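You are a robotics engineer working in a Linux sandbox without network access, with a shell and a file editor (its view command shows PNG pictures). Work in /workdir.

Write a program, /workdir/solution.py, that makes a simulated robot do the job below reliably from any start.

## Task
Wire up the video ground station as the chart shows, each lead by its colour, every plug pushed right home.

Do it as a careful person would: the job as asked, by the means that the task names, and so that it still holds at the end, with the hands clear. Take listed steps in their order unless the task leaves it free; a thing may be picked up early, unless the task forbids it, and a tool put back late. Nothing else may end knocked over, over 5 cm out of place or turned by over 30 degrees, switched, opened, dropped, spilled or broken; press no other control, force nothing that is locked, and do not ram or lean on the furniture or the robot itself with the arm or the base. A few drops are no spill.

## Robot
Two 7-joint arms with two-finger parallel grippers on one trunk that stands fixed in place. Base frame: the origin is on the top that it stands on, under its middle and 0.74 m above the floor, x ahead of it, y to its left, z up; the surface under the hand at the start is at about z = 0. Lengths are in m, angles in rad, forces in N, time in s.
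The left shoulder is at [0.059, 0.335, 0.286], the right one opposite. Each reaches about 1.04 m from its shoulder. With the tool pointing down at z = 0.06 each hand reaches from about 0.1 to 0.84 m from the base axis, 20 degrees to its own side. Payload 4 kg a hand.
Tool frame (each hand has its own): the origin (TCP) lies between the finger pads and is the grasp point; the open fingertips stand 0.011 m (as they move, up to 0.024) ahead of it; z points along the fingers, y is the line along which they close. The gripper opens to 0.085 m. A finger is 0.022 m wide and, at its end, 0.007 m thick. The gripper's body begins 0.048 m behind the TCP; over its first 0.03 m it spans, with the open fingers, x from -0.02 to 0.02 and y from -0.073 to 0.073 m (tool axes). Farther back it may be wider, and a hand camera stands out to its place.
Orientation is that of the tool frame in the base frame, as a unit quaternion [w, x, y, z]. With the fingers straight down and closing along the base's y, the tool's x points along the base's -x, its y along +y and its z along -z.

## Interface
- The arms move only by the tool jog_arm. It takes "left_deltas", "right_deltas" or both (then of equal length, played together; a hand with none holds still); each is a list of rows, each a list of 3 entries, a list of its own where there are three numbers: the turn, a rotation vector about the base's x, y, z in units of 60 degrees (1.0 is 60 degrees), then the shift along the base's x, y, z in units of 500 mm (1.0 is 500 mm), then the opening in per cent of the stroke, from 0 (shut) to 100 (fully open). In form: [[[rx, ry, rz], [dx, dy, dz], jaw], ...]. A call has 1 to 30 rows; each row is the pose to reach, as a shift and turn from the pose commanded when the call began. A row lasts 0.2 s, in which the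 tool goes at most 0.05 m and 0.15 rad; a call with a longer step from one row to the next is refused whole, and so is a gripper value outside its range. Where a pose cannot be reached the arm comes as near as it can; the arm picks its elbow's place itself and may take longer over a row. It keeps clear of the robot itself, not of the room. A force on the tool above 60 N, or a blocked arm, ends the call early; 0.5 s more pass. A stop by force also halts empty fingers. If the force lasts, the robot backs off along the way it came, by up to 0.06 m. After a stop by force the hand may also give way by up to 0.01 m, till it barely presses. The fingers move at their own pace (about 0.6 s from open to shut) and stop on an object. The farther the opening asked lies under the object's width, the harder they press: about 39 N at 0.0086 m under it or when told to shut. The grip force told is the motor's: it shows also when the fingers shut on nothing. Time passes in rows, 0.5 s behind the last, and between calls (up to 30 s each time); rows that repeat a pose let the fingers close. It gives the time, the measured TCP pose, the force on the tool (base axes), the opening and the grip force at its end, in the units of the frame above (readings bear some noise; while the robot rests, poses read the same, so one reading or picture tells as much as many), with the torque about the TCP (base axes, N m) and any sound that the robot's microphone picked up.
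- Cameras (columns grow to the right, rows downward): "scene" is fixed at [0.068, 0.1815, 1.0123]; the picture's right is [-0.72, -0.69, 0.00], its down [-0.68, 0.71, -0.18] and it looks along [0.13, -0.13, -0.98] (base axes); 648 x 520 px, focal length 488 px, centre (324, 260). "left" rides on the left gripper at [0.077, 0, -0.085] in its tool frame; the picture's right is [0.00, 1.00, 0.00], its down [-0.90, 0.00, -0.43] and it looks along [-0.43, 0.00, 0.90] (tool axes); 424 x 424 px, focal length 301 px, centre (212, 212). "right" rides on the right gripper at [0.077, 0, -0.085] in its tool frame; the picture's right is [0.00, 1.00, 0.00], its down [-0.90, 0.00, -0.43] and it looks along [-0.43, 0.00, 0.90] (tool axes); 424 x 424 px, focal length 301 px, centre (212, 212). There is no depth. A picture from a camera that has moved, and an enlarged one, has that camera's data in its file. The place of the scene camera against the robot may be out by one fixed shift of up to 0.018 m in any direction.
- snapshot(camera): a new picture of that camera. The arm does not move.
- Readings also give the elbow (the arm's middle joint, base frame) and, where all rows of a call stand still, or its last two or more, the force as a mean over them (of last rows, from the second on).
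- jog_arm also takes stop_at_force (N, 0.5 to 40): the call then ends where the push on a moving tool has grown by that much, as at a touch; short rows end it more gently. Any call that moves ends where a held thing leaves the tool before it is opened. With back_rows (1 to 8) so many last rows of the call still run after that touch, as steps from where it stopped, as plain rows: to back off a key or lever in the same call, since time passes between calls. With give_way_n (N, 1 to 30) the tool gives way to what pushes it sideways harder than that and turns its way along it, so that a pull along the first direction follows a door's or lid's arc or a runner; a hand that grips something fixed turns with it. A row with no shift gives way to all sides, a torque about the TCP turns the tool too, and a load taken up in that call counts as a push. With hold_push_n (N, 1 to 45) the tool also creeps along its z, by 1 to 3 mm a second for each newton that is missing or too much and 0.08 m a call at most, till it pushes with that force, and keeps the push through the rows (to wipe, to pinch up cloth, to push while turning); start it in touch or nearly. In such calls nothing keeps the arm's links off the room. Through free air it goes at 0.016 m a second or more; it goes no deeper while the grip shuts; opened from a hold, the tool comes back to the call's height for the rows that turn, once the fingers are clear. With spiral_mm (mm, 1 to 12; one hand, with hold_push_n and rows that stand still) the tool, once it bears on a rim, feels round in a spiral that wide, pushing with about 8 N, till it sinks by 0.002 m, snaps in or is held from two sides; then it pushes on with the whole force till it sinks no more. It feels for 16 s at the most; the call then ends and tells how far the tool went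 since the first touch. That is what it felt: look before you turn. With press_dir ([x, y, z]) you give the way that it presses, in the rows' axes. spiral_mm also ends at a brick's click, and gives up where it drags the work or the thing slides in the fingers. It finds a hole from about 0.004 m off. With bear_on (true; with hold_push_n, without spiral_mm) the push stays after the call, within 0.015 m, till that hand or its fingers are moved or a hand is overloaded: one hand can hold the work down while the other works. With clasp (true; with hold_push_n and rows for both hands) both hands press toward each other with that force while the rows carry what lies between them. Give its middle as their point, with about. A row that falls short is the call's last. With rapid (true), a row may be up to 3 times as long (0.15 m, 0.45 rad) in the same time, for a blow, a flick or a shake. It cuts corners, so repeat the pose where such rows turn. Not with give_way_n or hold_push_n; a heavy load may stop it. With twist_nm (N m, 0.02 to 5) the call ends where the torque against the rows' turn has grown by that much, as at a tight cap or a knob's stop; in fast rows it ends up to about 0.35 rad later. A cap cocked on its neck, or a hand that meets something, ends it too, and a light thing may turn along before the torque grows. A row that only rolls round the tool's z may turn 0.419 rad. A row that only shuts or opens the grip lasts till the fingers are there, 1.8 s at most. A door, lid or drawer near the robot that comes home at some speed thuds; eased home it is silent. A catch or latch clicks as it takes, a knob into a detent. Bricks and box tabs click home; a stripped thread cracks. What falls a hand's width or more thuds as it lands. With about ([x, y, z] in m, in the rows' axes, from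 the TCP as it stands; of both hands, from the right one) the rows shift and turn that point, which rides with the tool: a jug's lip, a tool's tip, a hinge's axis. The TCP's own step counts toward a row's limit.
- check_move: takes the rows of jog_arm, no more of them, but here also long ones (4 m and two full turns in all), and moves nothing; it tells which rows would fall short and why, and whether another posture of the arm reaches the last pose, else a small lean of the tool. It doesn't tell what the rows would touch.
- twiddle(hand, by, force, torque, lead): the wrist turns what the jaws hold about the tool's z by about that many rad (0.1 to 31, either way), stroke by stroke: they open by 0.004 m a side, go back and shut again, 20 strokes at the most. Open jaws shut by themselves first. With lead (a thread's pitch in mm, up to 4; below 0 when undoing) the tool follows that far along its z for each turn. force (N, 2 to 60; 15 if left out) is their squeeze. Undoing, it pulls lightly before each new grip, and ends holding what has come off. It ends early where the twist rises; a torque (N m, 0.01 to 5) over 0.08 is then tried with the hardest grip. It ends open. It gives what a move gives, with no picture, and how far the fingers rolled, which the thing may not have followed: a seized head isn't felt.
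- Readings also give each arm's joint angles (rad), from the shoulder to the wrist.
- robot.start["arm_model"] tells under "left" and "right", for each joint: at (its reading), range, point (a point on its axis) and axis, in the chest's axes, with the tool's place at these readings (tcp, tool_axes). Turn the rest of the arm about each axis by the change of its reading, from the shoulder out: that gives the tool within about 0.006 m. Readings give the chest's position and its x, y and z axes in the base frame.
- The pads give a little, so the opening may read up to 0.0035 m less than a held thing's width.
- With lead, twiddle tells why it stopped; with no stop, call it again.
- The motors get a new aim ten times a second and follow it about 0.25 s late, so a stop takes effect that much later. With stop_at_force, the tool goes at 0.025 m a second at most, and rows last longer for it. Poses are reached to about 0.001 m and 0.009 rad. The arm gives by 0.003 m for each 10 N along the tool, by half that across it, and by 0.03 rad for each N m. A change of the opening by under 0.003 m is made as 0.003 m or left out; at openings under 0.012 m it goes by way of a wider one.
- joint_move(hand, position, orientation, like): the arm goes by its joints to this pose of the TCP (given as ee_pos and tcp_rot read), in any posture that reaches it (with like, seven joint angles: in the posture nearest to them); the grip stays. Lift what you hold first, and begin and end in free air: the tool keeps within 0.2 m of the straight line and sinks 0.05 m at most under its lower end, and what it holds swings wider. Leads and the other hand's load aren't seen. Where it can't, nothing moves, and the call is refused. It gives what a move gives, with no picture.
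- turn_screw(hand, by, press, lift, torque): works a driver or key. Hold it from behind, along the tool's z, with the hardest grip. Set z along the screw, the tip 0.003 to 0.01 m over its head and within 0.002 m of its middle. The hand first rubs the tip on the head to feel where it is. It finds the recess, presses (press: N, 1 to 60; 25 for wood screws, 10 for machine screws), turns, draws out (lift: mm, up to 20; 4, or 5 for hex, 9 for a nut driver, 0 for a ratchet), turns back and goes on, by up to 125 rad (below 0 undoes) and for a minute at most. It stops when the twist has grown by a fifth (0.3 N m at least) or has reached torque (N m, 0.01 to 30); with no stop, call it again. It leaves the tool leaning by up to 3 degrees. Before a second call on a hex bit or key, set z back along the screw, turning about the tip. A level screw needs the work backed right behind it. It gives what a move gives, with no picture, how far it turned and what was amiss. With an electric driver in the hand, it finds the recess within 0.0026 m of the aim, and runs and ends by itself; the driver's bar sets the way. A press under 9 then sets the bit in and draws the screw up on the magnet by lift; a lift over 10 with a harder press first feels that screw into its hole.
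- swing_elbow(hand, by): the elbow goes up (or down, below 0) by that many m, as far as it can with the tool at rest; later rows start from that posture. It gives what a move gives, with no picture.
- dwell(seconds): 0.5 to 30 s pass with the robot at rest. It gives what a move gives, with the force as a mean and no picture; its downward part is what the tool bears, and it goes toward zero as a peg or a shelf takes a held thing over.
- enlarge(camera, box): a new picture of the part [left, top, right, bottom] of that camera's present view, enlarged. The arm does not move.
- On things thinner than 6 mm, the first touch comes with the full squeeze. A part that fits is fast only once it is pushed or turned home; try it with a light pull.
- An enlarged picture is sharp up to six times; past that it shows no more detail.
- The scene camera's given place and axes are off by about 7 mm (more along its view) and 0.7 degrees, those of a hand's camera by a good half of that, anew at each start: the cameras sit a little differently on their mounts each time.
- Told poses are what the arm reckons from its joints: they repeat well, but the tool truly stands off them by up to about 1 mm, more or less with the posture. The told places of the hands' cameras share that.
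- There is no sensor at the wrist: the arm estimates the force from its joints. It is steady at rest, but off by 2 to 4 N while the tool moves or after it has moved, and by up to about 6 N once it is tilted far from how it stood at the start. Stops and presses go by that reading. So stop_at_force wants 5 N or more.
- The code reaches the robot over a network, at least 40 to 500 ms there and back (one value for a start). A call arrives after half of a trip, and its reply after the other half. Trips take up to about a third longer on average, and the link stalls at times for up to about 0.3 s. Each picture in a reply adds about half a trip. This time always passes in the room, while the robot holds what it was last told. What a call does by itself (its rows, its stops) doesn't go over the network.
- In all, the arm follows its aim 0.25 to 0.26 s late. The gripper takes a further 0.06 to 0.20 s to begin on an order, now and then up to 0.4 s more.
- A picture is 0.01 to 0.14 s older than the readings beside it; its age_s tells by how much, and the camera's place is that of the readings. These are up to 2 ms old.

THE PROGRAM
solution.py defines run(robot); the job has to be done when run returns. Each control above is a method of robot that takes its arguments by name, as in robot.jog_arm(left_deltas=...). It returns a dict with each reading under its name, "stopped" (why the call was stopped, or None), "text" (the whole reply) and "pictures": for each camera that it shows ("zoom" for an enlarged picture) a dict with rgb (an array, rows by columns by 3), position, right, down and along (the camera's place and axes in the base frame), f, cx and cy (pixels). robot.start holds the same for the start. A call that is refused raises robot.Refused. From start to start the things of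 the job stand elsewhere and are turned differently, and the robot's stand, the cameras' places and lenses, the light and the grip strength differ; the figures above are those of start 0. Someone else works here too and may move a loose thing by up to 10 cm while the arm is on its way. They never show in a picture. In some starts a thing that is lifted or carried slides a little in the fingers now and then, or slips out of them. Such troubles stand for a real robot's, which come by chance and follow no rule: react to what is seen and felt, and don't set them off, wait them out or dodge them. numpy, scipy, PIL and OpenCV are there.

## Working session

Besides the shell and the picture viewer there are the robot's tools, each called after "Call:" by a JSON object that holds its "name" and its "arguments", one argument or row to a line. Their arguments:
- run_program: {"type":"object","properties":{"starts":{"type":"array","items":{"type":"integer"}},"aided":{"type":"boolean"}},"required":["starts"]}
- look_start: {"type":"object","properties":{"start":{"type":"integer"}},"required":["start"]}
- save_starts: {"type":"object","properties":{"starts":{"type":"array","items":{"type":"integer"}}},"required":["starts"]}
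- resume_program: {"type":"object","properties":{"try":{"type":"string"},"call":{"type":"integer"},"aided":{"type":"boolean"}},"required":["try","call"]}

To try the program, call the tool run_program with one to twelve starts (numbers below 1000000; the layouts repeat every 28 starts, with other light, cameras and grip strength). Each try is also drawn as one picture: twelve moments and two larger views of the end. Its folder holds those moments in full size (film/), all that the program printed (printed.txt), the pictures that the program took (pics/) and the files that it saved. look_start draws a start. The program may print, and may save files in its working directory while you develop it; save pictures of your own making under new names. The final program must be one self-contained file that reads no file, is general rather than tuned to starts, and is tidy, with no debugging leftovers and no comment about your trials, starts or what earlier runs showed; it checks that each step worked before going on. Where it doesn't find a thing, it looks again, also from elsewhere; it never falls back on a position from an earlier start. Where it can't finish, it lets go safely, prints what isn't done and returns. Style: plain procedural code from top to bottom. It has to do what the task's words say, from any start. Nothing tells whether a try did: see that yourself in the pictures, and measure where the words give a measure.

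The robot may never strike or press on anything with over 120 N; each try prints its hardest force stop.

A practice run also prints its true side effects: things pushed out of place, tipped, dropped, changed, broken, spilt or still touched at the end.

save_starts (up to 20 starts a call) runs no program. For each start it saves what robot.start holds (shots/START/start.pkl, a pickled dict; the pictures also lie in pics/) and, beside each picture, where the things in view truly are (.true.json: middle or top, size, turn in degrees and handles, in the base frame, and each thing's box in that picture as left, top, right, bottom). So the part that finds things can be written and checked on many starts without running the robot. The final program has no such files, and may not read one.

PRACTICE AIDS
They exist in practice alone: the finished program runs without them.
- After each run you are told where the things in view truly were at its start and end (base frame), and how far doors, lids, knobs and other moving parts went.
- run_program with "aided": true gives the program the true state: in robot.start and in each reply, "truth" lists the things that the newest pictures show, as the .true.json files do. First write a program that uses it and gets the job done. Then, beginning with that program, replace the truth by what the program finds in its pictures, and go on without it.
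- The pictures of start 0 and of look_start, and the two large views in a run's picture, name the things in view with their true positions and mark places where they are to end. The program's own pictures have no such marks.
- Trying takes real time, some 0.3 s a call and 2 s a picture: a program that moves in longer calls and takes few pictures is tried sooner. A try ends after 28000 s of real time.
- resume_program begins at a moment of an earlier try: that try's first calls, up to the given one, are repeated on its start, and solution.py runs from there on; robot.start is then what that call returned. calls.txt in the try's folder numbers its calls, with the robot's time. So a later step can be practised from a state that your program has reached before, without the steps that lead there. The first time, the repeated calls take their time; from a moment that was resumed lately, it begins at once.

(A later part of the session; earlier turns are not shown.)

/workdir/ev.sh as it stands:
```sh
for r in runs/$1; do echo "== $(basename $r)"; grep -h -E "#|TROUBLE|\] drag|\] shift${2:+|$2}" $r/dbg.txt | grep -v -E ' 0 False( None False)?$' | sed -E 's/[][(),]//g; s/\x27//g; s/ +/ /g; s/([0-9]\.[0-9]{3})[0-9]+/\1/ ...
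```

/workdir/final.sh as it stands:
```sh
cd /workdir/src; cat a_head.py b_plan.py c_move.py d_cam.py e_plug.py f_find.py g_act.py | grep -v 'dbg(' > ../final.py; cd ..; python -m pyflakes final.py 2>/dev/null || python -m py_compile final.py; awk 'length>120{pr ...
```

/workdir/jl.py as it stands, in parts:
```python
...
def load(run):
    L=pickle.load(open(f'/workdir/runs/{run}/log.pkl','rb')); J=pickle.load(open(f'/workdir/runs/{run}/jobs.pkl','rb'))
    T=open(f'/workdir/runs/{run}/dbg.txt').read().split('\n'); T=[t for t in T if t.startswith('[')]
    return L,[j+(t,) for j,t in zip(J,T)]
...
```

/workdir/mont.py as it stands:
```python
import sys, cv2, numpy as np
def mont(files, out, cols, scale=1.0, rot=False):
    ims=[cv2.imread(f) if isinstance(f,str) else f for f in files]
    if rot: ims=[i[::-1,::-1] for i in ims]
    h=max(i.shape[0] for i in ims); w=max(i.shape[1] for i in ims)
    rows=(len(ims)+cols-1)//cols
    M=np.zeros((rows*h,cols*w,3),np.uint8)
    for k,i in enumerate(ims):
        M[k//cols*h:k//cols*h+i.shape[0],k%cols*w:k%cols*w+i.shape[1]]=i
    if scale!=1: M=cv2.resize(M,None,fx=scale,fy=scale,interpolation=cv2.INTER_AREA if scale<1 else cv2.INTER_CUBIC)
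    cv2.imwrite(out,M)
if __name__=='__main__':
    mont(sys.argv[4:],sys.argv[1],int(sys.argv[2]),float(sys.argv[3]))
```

```bash
cd /workdir && bash ev.sh '033_*' 'AHEAD' 110; grep -h "\] soft" runs/033_*/dbg.txt | awk '{print $3}' | sort | uniq -c | tr '\n' ';'; ls runs/033_start643/film; python - <<'E'
import pickle,cv2,glob
from mont import mont
ims=[]
for r in sorted(glob.glob('runs/033_*')):
    L=pickle.load(open(r+'/log.pkl','rb'))
    k=[i for i,l in enumerate(L) if l[0]=='snapshot'][-1]
    f=sorted(glob.glob(r+'/film/*'))
    print(r,[x.split('/')[-1] for x in f][-3:]) if r.endswith('643') else None
E
```

```text
== 033_start517
35 shift yellow 3 288 left 0.0 0.0 0.001 0.0 -0.119 -0.29 
68 shift red 3 240 left 0.0 0.0 0.001 0.0 -0.212 -0.221
== 033_start616
44 shift red 3 288 left 0.0 0.0 0.001 0.0 -0.221 -0.182
264 shift red 4 128 left -0.3 0.0 0.001 0.0 -0.103 0.157
365 in yellow 2 60 right 0.2 -0.004 0.001 -2.159 0.0 AHEAD
== 033_start620
37 shift yellow 3 288 left 0.0 0.0 0.001 0.0 -0.119 -0.29 
70 shift red 3 168 left 0.3 0.0 0.001 0.0 -0.246 -0.17 
382 in yellow 2 30 right 0.2 -0.004 0.001 -0.902 0.0 AHEAD
== 033_start623
54 shift red 3 288 left 0.0 0.0 0.001 0.0 -0.224 -0.152
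344 in red 0 10 right 0.42 -0.004 0.004 -0.208 0.25 AHEAD
411 in yellow 2 40 right 0.2 -0.004 0.001 -0.893 0.0 AHEAD
== 033_start628
48 shift red 3 204 left 0.3 0.0 0.001 0.0 -0.239 -0.148
205 shift white 4 384 left -0.3 0.0 0.001 0.0 -0.139 0.259
307 drag red 4 608 left -0.265 -0.146 -0.293 0. -0.188 -0.269 -0.188
== 033_start629
37 shift yellow 3 288 left 0.0 0.0 0.001 0.0 -0.119 -0.29 
69 shift red 3 264 left 0.0 0.0 0.001 0.0 -0.212 -0.221
319 drag red 4 506 right -0.204 0.049 -0.146 0. -0.186 0.214 -0.097
340 in red 0 120 right 0.2 -0.004 0.001 -2.674 0.0 AHEAD
413 in yellow 2 60 right 0.2 -0.004 0.001 -1.737 0.0 AHEAD
== 033_start631
42 shift red 3 228 left 0.0 0.0 0.001 0.0 -0.224 -0.2 
== 033_start637
44 shift red 3 288 left 0.0 0.0 0.001 0.0 -0.23 -0.209
== 033_start638
46 shift red 3 96 left -0.3 0.0 0.001 0.0 -0.232 -0.248
228 shift white 4 304 left -0.3 0.0 0.001 0.0 -0.118 0.232
434 shift yellow 4 128 right 0.0 0.0 0.001 0.0 -0.128 0.151
459 shift yellow 4 128 right -0.3 0.0 0.001 0.0 -0.118 0.221
484 shift yellow 4 160 right 0.0 0.01 0.001 0.0 -0.118 0.148
511 drag yellow 4 244 right -0.198 0.197 -1.626 -0.35 -0.109 0.272 0.934
538 in yellow 2 40 right 0.08 -0.004 0.001 -2.045 0.0 AHEAD
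== 033_start640
44 shift red 3 288 left 0.3 0.0 0.001 0.0 -0.21 -0.152
== 033_start641
44 shift red 3 288 left 0.0 0.0 0.001 0.0 -0.239 -0.248
205 shift white 4 304 False
208 drag white 4 512 left -0.094 0.305 -0.598 -0.35 -0.121 0.223 1.002
243 shift white 4 80 right 0.6 -0.01 0.001 0.0 -0.105 0.178
454 in yellow 2 30 right 0.2 -0.004 0.001 -0.631 0.0 AHEAD
== 033_start643
47 shift red 3 288 left 0.3 0.0 0.001 0.0 -0.208 -0.152
72 shift red 3 288 left 0.0 0.0 0.001 0.0 -0.23 -0.194
175 in green 8 50 right 0.42 -0.004 0.001 -0.606 -0.5 AHEAD
292 shift red 4 384 left 0.0 0.01 0.001 0.0 -0.109 0.166
      1 0.0095;      1 0.0096;      2 0.01;     12 0.0118;     23 0.0119;     84 0.012;     11 0.0121;     11 0.0122;      2 0.0123;      1 0.0124;      1 0.0125;00_0s.png
01_41s.png
02_69s.png
03_113s.png
04_163s.png
05_205s.png
06_283s.png
07_369s.png
08_521s.png
09_736s.png
10_818s.png
11_925s.png
runs/033_start643 ['09_736s.png', '10_818s.png', '11_925s.png']
```

View /workdir/runs/033_start643/film.png

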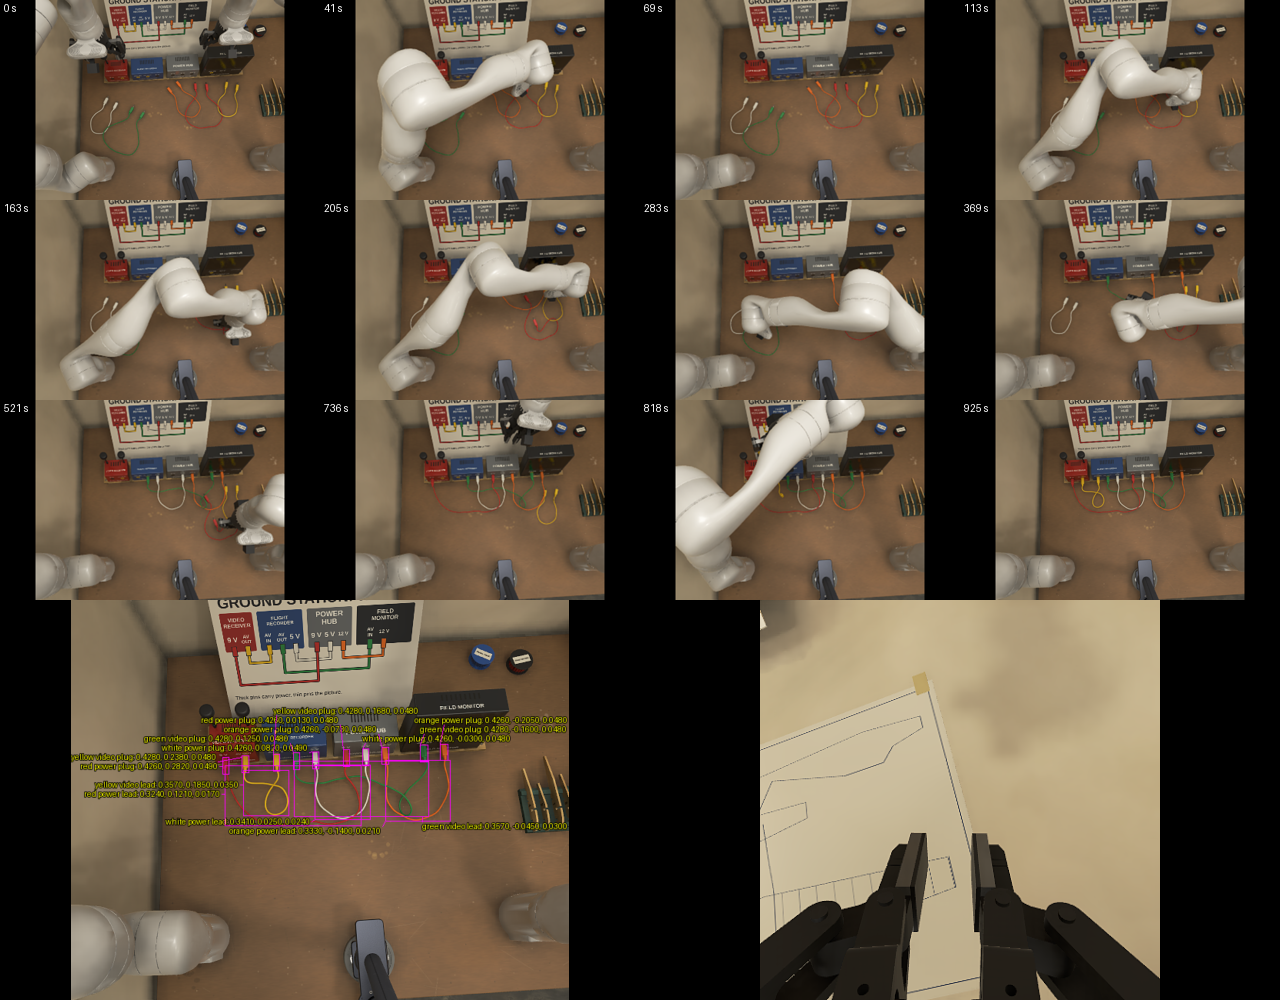

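```bash
cd /workdir && bash final.sh && cp final.py solution.py && cp final.py final_034.py && diff final_029.py solution.py; grep -n -i -E "dbg|open\(|pickle|truth|start [0-9]" solution.py
```

```text
1392 final.py
69c69
< OPEN, SHUT = 25, 0
---
> OPEN, GENTLE, SHUT = 25, 12, 0
767,768c767,768
<     """Points round the plug where all views agree that a lead is, the plug itself left out."""
<     x, y, z = np.meshgrid(*(np.arange(*span, 0.002) for span in ((-0.046, 0.046), (-0.025, 0.026), (0.001, 0.056))))
---
>     """Points round the plug where the views that show them agree that a lead is, the plug itself left out."""
>     x, y, z = np.meshgrid(*(np.arange(*span, 0.002) for span in ((-0.046, 0.046), (-0.025, 0.026), (0.001, 0.07))))
770c770
<     covered, coloured = [], []
---
>     covered, outside, coloured = [], [], []
775a776
>         outside.append(sample(view, 0 * mask, points, 1) > 0)
777c778
<     covered, below = np.array(covered), points[..., 2] < plug[0][2] + 0.005
---
>     covered, outside, below = np.array(covered), np.array(outside), points[..., 2] < plug[0][2] + 0.005
782c783
<             taken |= (seen | covered).all(0) & (covered.sum(0) <= 1)
---
>             taken |= (seen | covered | outside).all(0) & ((covered | outside).sum(0) <= 1)
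784c785
<             taken |= (seen | covered & below).all(0) & seen.any(0)
---
>             taken |= (seen | covered & below).all(0) & seen.any(0) | (seen | outside).all(0) & (seen.sum(0) > 1)
788,789c789,790
< def clutter(cables, pose):
<     """How many of the points lie in the fingers' way to this pose, or between them."""
---
> def clutter(cables, pose, ahead=0.0):
>     """How many of the points lie between the fingers or in their way to this pose, if they come from so far ahead."""
790a792
>     local[:, 0] += ahead * np.interp(FINGERTIP - local[:, 2], [0.022, 0.05], [0, 1])
918a921,935
> def ways_in(job, plug, cables):
>     """For each tilt, the grip with the least cable in its way, as (grip, how far ahead the fingers come down, cost).
>     They come down ahead of the grip where that gets them past a cable that arches over the plug's tail."""
>     for tilt in (0.2, 0.42, 0.08, 0.58):
>         options = [(tilt, -0.004, 0.0012), (tilt, -0.008, 0.0012), (tilt, -0.004, 0.0042)][:3 if tilt < 0.5 else 2]
>         least = np.inf
>         for ahead in (0.0, 0.025):
>             crowds = np.array([clutter(cables, grip_pose(plug, *option), ahead) for option in options])
>             costs = 0.04 * crowds + 3 * ahead + abs(tilt - 0.2) + [0, 0.35, 0.45][:len(options)]
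>             costs[crowds > 22 + 8 * job["setbacks"]] = np.inf
>             if costs.min() < least:
>                 least = costs.min()
>                 yield options[costs.argmin()], ahead, least
> 
> 
925,931c942
<     for tilt in (0.2, 0.42, 0.08, 0.58):
<         options = [(tilt, -0.004, 0.0012), (tilt, -0.008, 0.0012), (tilt, -0.004, 0.0042)][:3 if tilt < 0.5 else 2]
<         crowds = np.array([clutter(cables, grip_pose(plug, *option)) for option in options])
<         grip_costs = np.where(crowds > 22 + 8 * job["setbacks"], np.inf, 0.04 * crowds + [0, 0.35, 0.45][:len(options)])
<         if np.isinf(grip_costs).all():
<             continue
<         option = options[grip_costs.argmin()]
---
>     for option, ahead, cost in ways_in(job, plug, cables):
941c952
<             hover, away = backed(grip, 0.05), backed(home, 0.04)
---
>             hover, away = moved(backed(grip, 0.05), -ahead * tool_axes(grip)[:, 0]), backed(home, 0.04)
944c955
<             costs.append(grip_costs.min() + abs(tilt - 0.2) + 0.1 * abs(spin) + 0.8 * abs(roll) + 2 * lane)
---
>             costs.append(cost + 0.1 * abs(spin) + 0.8 * abs(roll) + 2 * lane)
1001c1012
<     """Go down to the grip and shut the fingers."""
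---
>     """Go down to the grip and shut the fingers, gently at first."""
1006c1017,1019
<     move(job, job["pose"], jaw=SHUT)
---
>     for jaw in (GENTLE, SHUT):
>         if move(job, job["pose"], jaw=jaw)["stopped"]:
>             raise Trouble("the fingers jammed as they shut")
1264c1277
<     if job["jaw"] == SHUT:
---
>     if job["jaw"] != OPEN:
```

Call:
{"name": "run_program", "arguments": {
  "starts": [701,702,703,705,706,708,709,710,711,714,716,717]
}}

```text
start 701: the program ran to its end; ended at 845 s after 421 calls; force stops 0; side effects: none; picture: runs/034_start701/film.png
truly, at the start (base frame, m): white power lead middle [0.187, 0.328, 0.003]; white power plug middle [0.276, 0.36, 0.006], turned -86.0 degrees; white power plug middle [0.28, 0.311, 0.006], turned -86.0 degrees; green video lead middle [0.182, 0.18, 0.002]; green video plug middle [0.304, 0.199, 0.006], turned -93.0 degrees; green video plug middle [0.302, 0.149, 0.006], turned -93.0 degrees; orange power lead middle [0.311, 0.036, 0.002]; orange power plug middle [0.413, 0.021, 0.006], turned -112.0 degrees; orange power plug middle [0.394, -0.025, 0.006], turned -112.0 degrees; red power lead middle [0.216, -0.093, 0.002]; red power plug middle [0.336, -0.076, 0.006], turned -94.0 degrees; red power plug middle [0.333, -0.126, 0.006], turned -94.0 degrees; yellow video lead middle [0.191, -0.275, 0.003]; yellow video plug middle [0.281, -0.241, 0.006], turned -85.0 degrees; yellow video plug middle [0.286, -0.291, 0.006], turned -85.0 degrees; wiring chart middle [0.636, 0.06, 0.133], turned -90.0 degrees
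truly, at the end (base frame, m): white power lead middle [0.342, 0.023, 0.023]; white power plug middle [0.426, 0.082, 0.048], turned -90.0 degrees; white power plug middle [0.426, -0.03, 0.048], turned -90.0 degrees; green video lead middle [0.313, -0.015, 0.018]; green video plug middle [0.428, 0.125, 0.048], turned -90.0 degrees; green video plug middle [0.428, -0.16, 0.048], turned -90.0 degrees; orange power lead middle [0.331, -0.139, 0.024]; orange power plug middle [0.426, -0.073, 0.048], turned -89.0 degrees; orange power plug middle [0.426, -0.205, 0.048], turned -90.0 degrees; red power lead middle [0.313, 0.143, 0.017]; red power plug middle [0.426, 0.282, 0.048], turned -90.0 degrees; red power plug middle [0.426, 0.013, 0.048], turned -90.0 degrees; yellow video lead middle [0.345, 0.198, 0.033]; yellow video plug middle [0.428, 0.168, 0.048], turned 168.0 degrees; yellow video plug middle [0.429, 0.238, 0.048], turned -90.0 degrees

start 702: the program ran to its end; ended at 904 s after 436 calls; force stops 0; side effects: none; picture: runs/034_start702/film.png
truly, at the start (base frame, m): white power lead middle [0.29, 0.368, 0.003]; white power plug middle [0.378, 0.402, 0.006], turned -84.0 degrees; white power plug middle [0.383, 0.353, 0.006], turned -84.0 degrees; green video lead middle [0.186, 0.178, 0.004]; green video plug middle [0.308, 0.197, 0.006], turned -92.0 degrees; green video plug middle [0.307, 0.147, 0.006], turned -94.0 degrees; orange power lead middle [0.198, 0.089, 0.002]; orange power plug middle [0.301, 0.08, 0.006], turned -108.0 degrees; orange power plug middle [0.284, 0.033, 0.006], turned -108.0 degrees; red power lead middle [0.215, -0.133, 0.002]; red power plug middle [0.297, -0.043, 0.006], turned -54.0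 degrees; red power plug middle [0.326, -0.083, 0.006], turned -54.0 degrees; yellow video lead middle [0.123, -0.219, 0.003]; yellow video plug middle [0.218, -0.235, 0.006], turned -115.0 degrees; yellow video plug middle [0.197, -0.28, 0.006], turned -115.0 degrees; wiring chart middle [0.588, 0.082, 0.133], turned -90.0 degrees
truly, at the end (base frame, m): white power lead middle [0.291, 0.026, 0.023]; white power plug middle [0.376, 0.082, 0.048], turned -90.0 degrees; white power plug middle [0.376, -0.03, 0.048], turned -90.0 degrees; green video lead middle [0.263, -0.009, 0.018]; green video plug middle [0.378, 0.125, 0.048], turned -90.0 degrees; green video plug middle [0.378, -0.16, 0.048], turned -90.0 degrees; orange power lead middle [0.28, -0.14, 0.023]; orange power plug middle [0.376, -0.073, 0.047], turned -90.0 degrees; orange power plug middle [0.376, -0.205, 0.048], turned -90.0 degrees; red power lead middle [0.326, 0.136, 0.028]; red power plug middle [0.376, 0.282, 0.048], turned 90.0 degrees; red power plug middle [0.376, 0.013, 0.048], turned -90.0 degrees; yellow video lead middle [0.291, 0.21, 0.025]; yellow video plug middle [0.379, 0.238, 0.048], turned -90.0 degrees; yellow video plug middle [0.379, 0.168, 0.048], turned -90.0 degrees

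start 703: the program ran to its end; ended at 886 s after 451 calls; force stops 0; side effects: none; picture: runs/034_start703/film.png
truly, at the start (base frame, m): white power lead middle [0.296, 0.391, 0.003]; white power plug middle [0.369, 0.45, 0.006], turned -67.0 degrees; white power plug middle [0.389, 0.404, 0.006], turned -67.0 degrees; green video lead middle [0.212, 0.276, 0.002]; green video plug middle [0.335, 0.268, 0.006], turned -105.0 degrees; green video plug middle [0.322, 0.22, 0.006], turned -105.0 degrees; orange power lead middle [0.283, 0.146, 0.002]; orange power plug middle [0.383, 0.169, 0.006], turned -91.0 degrees; orange power plug middle [0.383, 0.119, 0.006], turned -91.0 degrees; red power lead middle [0.229, -0.078, 0.002]; red power plug middle [0.349, -0.061, 0.006], turned -94.0 degrees; red power plug middle [0.346, -0.111, 0.006], turned -94.0 degrees; yellow video lead middle [0.309, -0.248, 0.003]; yellow video plug middle [0.388, -0.193, 0.006], turned -70.0 degrees; yellow video plug middle [0.405, -0.24, 0.006], turned -70.0 degrees; wiring chart middle [0.636, 0.11, 0.133], turned -90.0 degrees
truly, at the end (base frame, m): white power lead middle [0.341, 0.074, 0.023]; white power plug middle [0.426, 0.132, 0.048], turned -90.0 degrees; white power plug middle [0.426, 0.02, 0.048], turned -90.0 degrees; green video lead middle [0.314, 0.034, 0.018]; green video plug middle [0.429, 0.175, 0.048], turned -90.0 degrees; green video plug middle [0.428, -0.11, 0.048], turned -90.0 degrees; orange power lead middle [0.33, -0.09, 0.023]; orange power plug middle [0.426, -0.023, 0.048], turned -90.0 degrees; orange power plug middle [0.426, -0.156, 0.047], turned -90.0 degrees; red power lead middle [0.314, 0.197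, 0.018]; red power plug middle [0.426, 0.332, 0.048], turned -90.0 degrees; red power plug middle [0.426, 0.063, 0.048], turned -90.0 degrees; yellow video lead middle [0.354, 0.248, 0.026]; yellow video plug middle [0.429, 0.218, 0.048], turned -90.0 degrees; yellow video plug middle [0.429, 0.288, 0.048], turned -90.0 degrees

start 705: the program ran to its end; ended at 843 s after 409 calls; force stops 0; side effects: none; picture: runs/034_start705/film.png
truly, at the start (base frame, m): white power lead middle [0.231, 0.252, 0.003]; white power plug middle [0.314, 0.304, 0.006], turned -74.0 degrees; white power plug middle [0.323, 0.25, 0.006], turned -72.0 degrees; green video lead middle [0.221, 0.146, 0.003]; green video plug middle [0.33, 0.201, 0.006], turned -75.0 degrees; green video plug middle [0.346, 0.153, 0.006], turned -75.0 degrees; orange power lead middle [0.208, 0.031, 0.004]; orange power plug middle [0.302, 0.071, 0.006], turned -82.0 degrees; orange power plug middle [0.312, 0.02, 0.006], turned -83.0 degrees; red power lead middle [0.17, -0.169, 0.002]; red power plug middle [0.284, -0.125, 0.006], turned -81.0 degrees; red power plug middle [0.291, -0.175, 0.006], turned -81.0 degrees; yellow video lead middle [0.251, -0.332, 0.003]; yellow video plug middle [0.34, -0.302, 0.006], turned -81.0 degrees; yellow video plug middle [0.348, -0.351, 0.006], turned -81.0 degrees; wiring chart middle [0.586, 0.06, 0.133], turned -90.0 degrees
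truly, at the end (base frame, m): white power lead middle [0.292, 0.024, 0.023]; white power plug middle [0.376, 0.082, 0.048], turned -90.0 degrees; white power plug middle [0.376, -0.03, 0.048], turned -90.0 degrees; green video lead middle [0.263, -0.011, 0.018]; green video plug middle [0.379, 0.125, 0.048], turned -90.0 degrees; green video plug middle [0.378, -0.16, 0.048], turned -90.0 degrees; orange power lead middle [0.28, -0.139, 0.024]; orange power plug middle [0.376, -0.073, 0.048], turned -90.0 degrees; orange power plug middle [0.376, -0.205, 0.048], turned -90.0 degrees; red power lead middle [0.263, 0.144, 0.017]; red power plug middle [0.376, 0.282, 0.048], turned -90.0 degrees; red power plug middle [0.376, 0.013, 0.048], turned -90.0 degrees; yellow video lead middle [0.29, 0.214, 0.025]; yellow video plug middle [0.379, 0.238, 0.048], turned -90.0 degrees; yellow video plug middle [0.378, 0.168, 0.048], turned -90.0 degrees

start 706: the program ran to its end; ended at 940 s after 467 calls; force stops 0; side effects: none; picture: runs/034_start706/film.png
truly, at the start (base frame, m): white power lead middle [0.22, 0.338, 0.003]; white power plug middle [0.298, 0.391, 0.006], turned -71.0 degrees; white power plug middle [0.314, 0.344, 0.006], turned -71.0 degrees; green video lead middle [0.181, 0.203, 0.002]; green video plug middle [0.3, 0.235, 0.006], turned -87.0 degrees; green video plug middle [0.303, 0.185, 0.006], turned -87.0 degrees; orange power lead middle [0.275, 0.122, 0.002]; orange power plug middle [0.381, 0.127, 0.006], turned -110.0 degrees; orange power plug middle [0.364, 0.08, 0.006], turned -110.0 degrees; red power lead middle [0.278, -0.073, 0.002]; red power plug middle [0.379, -0.006, 0.006], turned -68.0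 degrees; red power plug middle [0.398, -0.053, 0.006], turned -68.0 degrees; yellow video lead middle [0.257, -0.281, 0.003]; yellow video plug middle [0.33, -0.225, 0.006], turned -57.0 degrees; yellow video plug middle [0.357, -0.267, 0.006], turned -57.0 degrees; wiring chart middle [0.636, 0.11, 0.133], turned -90.0 degrees
truly, at the end (base frame, m): white power lead middle [0.341, 0.074, 0.023]; white power plug middle [0.426, 0.132, 0.048], turned -91.0 degrees; white power plug middle [0.426, 0.02, 0.048], turned -90.0 degrees; green video lead middle [0.315, 0.028, 0.018]; green video plug middle [0.429, 0.175, 0.048], turned -90.0 degrees; green video plug middle [0.428, -0.11, 0.048], turned -90.0 degrees; orange power lead middle [0.33, -0.097, 0.025]; orange power plug middle [0.426, -0.023, 0.048], turned -90.0 degrees; orange power plug middle [0.426, -0.155, 0.048], turned -90.0 degrees; red power lead middle [0.329, 0.194, 0.031]; red power plug middle [0.426, 0.332, 0.048], turned 90.0 degrees; red power plug middle [0.426, 0.063, 0.048], turned -90.0 degrees; yellow video lead middle [0.336, 0.263, 0.034]; yellow video plug middle [0.428, 0.288, 0.048], turned -90.0 degrees; yellow video plug middle [0.428, 0.218, 0.048], turned -90.0 degrees

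start 708: the program ran to its end; ended at 907 s after 428 calls; force stops 0; side effects: none; picture: runs/034_start708/film.png
truly, at the start (base frame, m): white power lead middle [0.262, 0.317, 0.003]; white power plug middle [0.329, 0.383, 0.006], turned -61.0 degrees; white power plug middle [0.354, 0.34, 0.006], turned -61.0 degrees; green video lead middle [0.224, 0.153, 0.002]; green video plug middle [0.338, 0.201, 0.006], turned -79.0 degrees; green video plug middle [0.347, 0.151, 0.006], turned -79.0 degrees; orange power lead middle [0.249, 0.021, 0.002]; orange power plug middle [0.349, 0.042, 0.006], turned -92.0 degrees; orange power plug middle [0.347, -0.008, 0.006], turned -92.0 degrees; red power lead middle [0.239, -0.163, 0.002]; red power plug middle [0.329, -0.082, 0.006], turned -60.0 degrees; red power plug middle [0.354, -0.125, 0.006], turned -60.0 degrees; yellow video lead middle [0.225, -0.242, 0.004]; yellow video plug middle [0.316, -0.21, 0.006], turned -85.0 degrees; yellow video plug middle [0.32, -0.26, 0.006], turned -86.0 degrees; wiring chart middle [0.636, 0.11, 0.133], turned -90.0 degrees
truly, at the end (base frame, m): white power lead middle [0.341, 0.077, 0.024]; white power plug middle [0.426, 0.132, 0.048], turned -90.0 degrees; white power plug middle [0.426, 0.02, 0.048], turned -90.0 degrees; green video lead middle [0.314, 0.028, 0.017]; green video plug middle [0.428, 0.175, 0.048], turned -90.0 degrees; green video plug middle [0.428, -0.11, 0.048], turned -90.0 degrees; orange power lead middle [0.331, -0.09, 0.024]; orange power plug middle [0.426, -0.023, 0.048], turned -90.0 degrees; orange power plug middle [0.426, -0.155, 0.048], turned -90.0 degrees; red power lead middle [0.343, 0.215,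 0.035]; red power plug middle [0.426, 0.063, 0.049], turned -91.0 degrees; red power plug middle [0.426, 0.332, 0.048], turned -90.0 degrees; yellow video lead middle [0.339, 0.254, 0.027]; yellow video plug middle [0.429, 0.288, 0.048], turned -91.0 degrees; yellow video plug middle [0.429, 0.218, 0.048], turned -90.0 degrees

start 709: the program ran to its end; ended at 883 s after 430 calls; force stops 0; side effects: none; picture: runs/034_start709/film.png
truly, at the start (base frame, m): white power lead middle [0.218, 0.369, 0.003]; white power plug middle [0.313, 0.371, 0.006], turned -104.0 degrees; white power plug middle [0.301, 0.323, 0.006], turned -104.0 degrees; green video lead middle [0.183, 0.161, 0.002]; green video plug middle [0.293, 0.221, 0.006], turned -73.0 degrees; green video plug middle [0.307, 0.173, 0.006], turned -74.0 degrees; orange power lead middle [0.189, 0.065, 0.006]; orange power plug middle [0.293, 0.074, 0.006], turned -95.0 degrees; orange power plug middle [0.284, 0.026, 0.006], turned -100.0 degrees; red power lead middle [0.163, 0.021, 0.003]; red power plug middle [0.277, -0.018, 0.006], turned -120.0 degrees; red power plug middle [0.252, -0.061, 0.006], turned -120.0 degrees; yellow video lead middle [0.259, -0.151, 0.003]; yellow video plug middle [0.355, -0.147, 0.006], turned -102.0 degrees; yellow video plug middle [0.344, -0.195, 0.006], turned -102.0 degrees; wiring chart middle [0.586, 0.11, 0.133], turned -90.0 degrees
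truly, at the end (base frame, m): white power lead middle [0.291, 0.073, 0.023]; white power plug middle [0.376, 0.132, 0.048], turned -90.0 degrees; white power plug middle [0.376, 0.02, 0.047], turned -90.0 degrees; green video lead middle [0.263, 0.037, 0.018]; green video plug middle [0.379, 0.175, 0.048], turned -90.0 degrees; green video plug middle [0.378, -0.11, 0.048], turned -90.0 degrees; orange power lead middle [0.28, -0.091, 0.025]; orange power plug middle [0.376, -0.023, 0.048], turned -90.0 degrees; orange power plug middle [0.376, -0.155, 0.048], turned -90.0 degrees; red power lead middle [0.262, 0.199, 0.019]; red power plug middle [0.376, 0.332, 0.048], turned -90.0 degrees; red power plug middle [0.376, 0.063, 0.049], turned -90.0 degrees; yellow video lead middle [0.305, 0.24, 0.029]; yellow video plug middle [0.379, 0.218, 0.048], turned -90.0 degrees; yellow video plug middle [0.379, 0.288, 0.048], turned -90.0 degrees

start 710: the program ran to its end; ended at 867 s after 463 calls; force stops 0; side effects: none; picture: runs/034_start710/film.png
truly, at the start (base frame, m): white power lead middle [0.344, 0.395, 0.003]; white power plug middle [0.439, 0.397, 0.006], turned -104.0 degrees; white power plug middle [0.426, 0.349, 0.006], turned -104.0 degrees; green video lead middle [0.218, 0.164, 0.002]; green video plug middle [0.334, 0.191, 0.006], turned -85.0 degrees; green video plug middle [0.341, 0.143, 0.006], turned -95.0 degrees; orange power lead middle [0.201, 0.02, 0.002]; orange power plug middle [0.301, 0.038, 0.006], turned -93.0 degrees; orange power plug middle [0.3, -0.012, 0.006], turned -97.0 degrees; red power lead middle [0.195, -0.112, 0.002]; red power plug middle [0.316, -0.117, 0.006], turned -104.0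 degrees; red power plug middle [0.304, -0.165, 0.006], turned -104.0 degrees; yellow video lead middle [0.226, -0.336, 0.003]; yellow video plug middle [0.312, -0.304, 0.006], turned -73.0 degrees; yellow video plug middle [0.327, -0.352, 0.006], turned -73.0 degrees; wiring chart middle [0.586, 0.06, 0.133], turned -90.0 degrees
truly, at the end (base frame, m): white power lead middle [0.291, 0.024, 0.023]; white power plug middle [0.376, 0.082, 0.048], turned -90.0 degrees; white power plug middle [0.376, -0.03, 0.048], turned -90.0 degrees; green video lead middle [0.264, -0.018, 0.017]; green video plug middle [0.378, 0.125, 0.048], turned -90.0 degrees; green video plug middle [0.378, -0.16, 0.048], turned -90.0 degrees; orange power lead middle [0.281, -0.138, 0.024]; orange power plug middle [0.376, -0.073, 0.048], turned -90.0 degrees; orange power plug middle [0.376, -0.205, 0.048], turned -90.0 degrees; red power lead middle [0.284, 0.174, 0.032]; red power plug middle [0.376, 0.282, 0.048], turned 90.0 degrees; red power plug middle [0.376, 0.013, 0.048], turned -90.0 degrees; yellow video lead middle [0.291, 0.226, 0.033]; yellow video plug middle [0.378, 0.238, 0.048], turned -90.0 degrees; yellow video plug middle [0.378, 0.168, 0.048], turned -90.0 degrees

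start 711: the program ran to its end; ended at 873 s after 443 calls; force stops 0; side effects: none; picture: runs/034_start711/film.png
truly, at the start (base frame, m): white power lead middle [0.32, 0.232, 0.003]; white power plug middle [0.376, 0.308, 0.006], turned -53.0 degrees; white power plug middle [0.407, 0.268, 0.006], turned -52.0 degrees; green video lead middle [0.255, 0.12, 0.003]; green video plug middle [0.356, 0.193, 0.006], turned -64.0 degrees; green video plug middle [0.375, 0.147, 0.006], turned -68.0 degrees; orange power lead middle [0.308, 0.002, 0.003]; orange power plug middle [0.403, 0.033, 0.006], turned -89.0 degrees; orange power plug middle [0.411, -0.018, 0.006], turned -88.0 degrees; red power lead middle [0.278, -0.131, 0.002]; red power plug middle [0.397, -0.159, 0.006], turned -113.0 degrees; red power plug middle [0.375, -0.203, 0.006], turned -115.0 degrees; yellow video lead middle [0.317, -0.244, 0.003]; yellow video plug middle [0.407, -0.278, 0.006], turned -126.0 degrees; yellow video plug middle [0.377, -0.319, 0.006], turned -126.0 degrees; wiring chart middle [0.636, 0.06, 0.133], turned -90.0 degrees
truly, at the end (base frame, m): white power lead middle [0.341, 0.023, 0.023]; white power plug middle [0.426, 0.082, 0.048], turned -90.0 degrees; white power plug middle [0.426, -0.03, 0.048], turned -90.0 degrees; green video lead middle [0.326, -0.029, 0.02]; green video plug middle [0.428, 0.125, 0.048], turned -90.0 degrees; green video plug middle [0.428, -0.16, 0.048], turned -90.0 degrees; orange power lead middle [0.332, -0.153, 0.021]; orange power plug middle [0.426, -0.073, 0.048], turned -90.0 degrees; orange power plug middle [0.426, -0.205, 0.048], turned -90.0 degrees; red power lead middle [0.313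, 0.15, 0.016]; red power plug middle [0.426, 0.282, 0.048], turned -90.0 degrees; red power plug middle [0.426, 0.013, 0.048], turned -90.0 degrees; yellow video lead middle [0.34, 0.203, 0.024]; yellow video plug middle [0.428, 0.238, 0.048], turned -90.0 degrees; yellow video plug middle [0.429, 0.168, 0.048], turned -90.0 degrees

start 714: the program ran to its end; ended at 892 s after 462 calls; force stops 0; side effects: none; picture: runs/034_start714/film.png
truly, at the start (base frame, m): white power lead middle [0.304, 0.418, 0.003]; white power plug middle [0.397, 0.403, 0.006], turned -114.0 degrees; white power plug middle [0.376, 0.358, 0.006], turned -114.0 degrees; green video lead middle [0.202, 0.199, 0.002]; green video plug middle [0.315, 0.249, 0.006], turned -78.0 degrees; green video plug middle [0.325, 0.2, 0.006], turned -78.0 degrees; orange power lead middle [0.301, 0.2, 0.005]; orange power plug middle [0.409, 0.195, 0.006], turned -111.0 degrees; orange power plug middle [0.391, 0.148, 0.006], turned -111.0 degrees; red power lead middle [0.285, -0.059, 0.002]; red power plug middle [0.373, 0.025, 0.006], turned -58.0 degrees; red power plug middle [0.399, -0.018, 0.006], turned -58.0 degrees; yellow video lead middle [0.277, -0.214, 0.003]; yellow video plug middle [0.341, -0.143, 0.006], turned -57.0 degrees; yellow video plug middle [0.368, -0.184, 0.006], turned -57.0 degrees; wiring chart middle [0.636, 0.16, 0.133], turned -90.0 degrees
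truly, at the end (base frame, m): white power lead middle [0.356, 0.14, 0.035]; white power plug middle [0.426, 0.07, 0.048], turned -91.0 degrees; white power plug middle [0.426, 0.182, 0.048], turned 79.0 degrees; green video lead middle [0.313, 0.091, 0.02]; green video plug middle [0.429, 0.225, 0.048], turned -90.0 degrees; green video plug middle [0.428, -0.06, 0.048], turned -90.0 degrees; orange power lead middle [0.327, -0.04, 0.025]; orange power plug middle [0.426, 0.027, 0.049], turned -90.0 degrees; orange power plug middle [0.426, -0.105, 0.048], turned -90.0 degrees; red power lead middle [0.313, 0.244, 0.018]; red power plug middle [0.426, 0.382, 0.048], turned -90.0 degrees; red power plug middle [0.426, 0.113, 0.048], turned -90.0 degrees; yellow video lead middle [0.344, 0.296, 0.035]; yellow video plug middle [0.429, 0.268, 0.048], turned 84.0 degrees; yellow video plug middle [0.429, 0.338, 0.048], turned -90.0 degrees

start 716: the program ran to its end; ended at 761 s after 409 calls; force stops 0; side effects: none; picture: runs/034_start716/film.png
truly, at the start (base frame, m): white power lead middle [0.271, 0.368, 0.003]; white power plug middle [0.362, 0.346, 0.006], turned -119.0 degrees; white power plug middle [0.338, 0.302, 0.006], turned -119.0 degrees; green video lead middle [0.25, 0.167, 0.003]; green video plug middle [0.36, 0.227, 0.006], turned -76.0 degrees; green video plug middle [0.372, 0.179, 0.006], turned -76.0 degrees; orange power lead middle [0.271, 0.081, 0.004]; orange power plug middle [0.381, 0.098, 0.006], turned -91.0 degrees; orange power plug middle [0.361, 0.049, 0.006], turned -91.0 degrees; red power lead middle [0.279, -0.04, 0.002]; red power plug middle [0.395, -0.078, 0.006], turned -119.0 degrees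; red power plug middle [0.368, -0.121, 0.006], turned -121.0 degrees; yellow video lead middle [0.255, -0.279, 0.003]; yellow video plug middle [0.334, -0.224, 0.006], turned -70.0 degrees; yellow video plug middle [0.351, -0.271, 0.006], turned -70.0 degrees; wiring chart middle [0.637, 0.053, 0.133], turned -91.0 degrees
truly, at the end (base frame, m): white power lead middle [0.341, 0.024, 0.023]; white power plug middle [0.426, 0.082, 0.048], turned -90.0 degrees; white power plug middle [0.426, -0.03, 0.048], turned -90.0 degrees; green video lead middle [0.327, -0.023, 0.02]; green video plug middle [0.428, 0.125, 0.048], turned -90.0 degrees; green video plug middle [0.428, -0.16, 0.048], turned -90.0 degrees; orange power lead middle [0.332, -0.15, 0.02]; orange power plug middle [0.426, -0.073, 0.048], turned -90.0 degrees; orange power plug middle [0.426, -0.205, 0.048], turned -90.0 degrees; red power lead middle [0.312, 0.151, 0.017]; red power plug middle [0.426, 0.282, 0.048], turned -90.0 degrees; red power plug middle [0.426, 0.013, 0.048], turned -90.0 degrees; yellow video lead middle [0.356, 0.191, 0.029]; yellow video plug middle [0.429, 0.168, 0.048], turned -90.0 degrees; yellow video plug middle [0.428, 0.238, 0.048], turned -90.0 degrees

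start 717: the program ran to its end; ended at 842 s after 423 calls; force stops 0; side effects: none; picture: runs/034_start717/film.png
truly, at the start (base frame, m): white power lead middle [0.273, 0.395, 0.003]; white power plug middle [0.366, 0.379, 0.006], turned -116.0 degrees; white power plug middle [0.345, 0.333, 0.006], turned -116.0 degrees; green video lead middle [0.216, 0.173, 0.003]; green video plug middle [0.323, 0.235, 0.006], turned -72.0 degrees; green video plug middle [0.339, 0.188, 0.006], turned -72.0 degrees; orange power lead middle [0.196, 0.071, 0.003]; orange power plug middle [0.297, 0.091, 0.006], turned -93.0 degrees; orange power plug middle [0.295, 0.041, 0.006], turned -93.0 degrees; red power lead middle [0.175, -0.09, 0.002]; red power plug middle [0.296, -0.102, 0.006], turned -107.0 degrees; red power plug middle [0.281, -0.149, 0.006], turned -107.0 degrees; yellow video lead middle [0.196, -0.31, 0.003]; yellow video plug middle [0.281, -0.265, 0.006], turned -77.0 degrees; yellow video plug middle [0.292, -0.314, 0.006], turned -77.0 degrees; wiring chart middle [0.586, 0.054, 0.133], turned -91.0 degrees
truly, at the end (base frame, m): white power lead middle [0.291, 0.024, 0.024]; white power plug middle [0.376, 0.082, 0.048], turned -90.0 degrees; white power plug middle [0.376, -0.03, 0.048], turned -90.0 degrees; green video lead middle [0.276, -0.027, 0.019]; green video plug middle [0.379, 0.125, 0.048], turned -90.0 degrees; green video plug middle [0.378, -0.16, 0.048], turned -90.0 degrees; orange power lead middle [0.282, -0.152, 0.021]; orange power plug middle [0.376, -0.073, 0.048], turned -90.0 degrees; orange power plug middle [0.376, -0.205, 0.048], turned -90.0 degrees; red power lead middle [0.265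, 0.15, 0.028]; red power plug middle [0.376, 0.282, 0.048], turned 90.0 degrees; red power plug middle [0.376, 0.013, 0.048], turned -90.0 degrees; yellow video lead middle [0.29, 0.208, 0.024]; yellow video plug middle [0.379, 0.238, 0.048], turned -90.0 degrees; yellow video plug middle [0.378, 0.168, 0.047], turned -90.0 degrees
```

```bash
cd /workdir && grep -H . runs/034_*/printed.txt; python - <<'E'
import cv2,glob
from mont import mont
ims=[]
for r in sorted(glob.glob('runs/034_*')):
    f=sorted(glob.glob(r+'/film/*'))[-1]; im=cv2.imread(f); h,w=im.shape[:2]
    im=cv2.resize(im[int(h*.2):int(h*.62),int(w*.15):int(w*.85)],None,fx=450/(w*.7),fy=450/(w*.7),interpolation=cv2.INTER_CUBIC); cv2.putText(im,r[-3:],(4,18),0,0.6,(255,255,255),1); ims.append(im)
mont(ims,'v/a.png',3,1.2)
E
```

```text
(no output)
```

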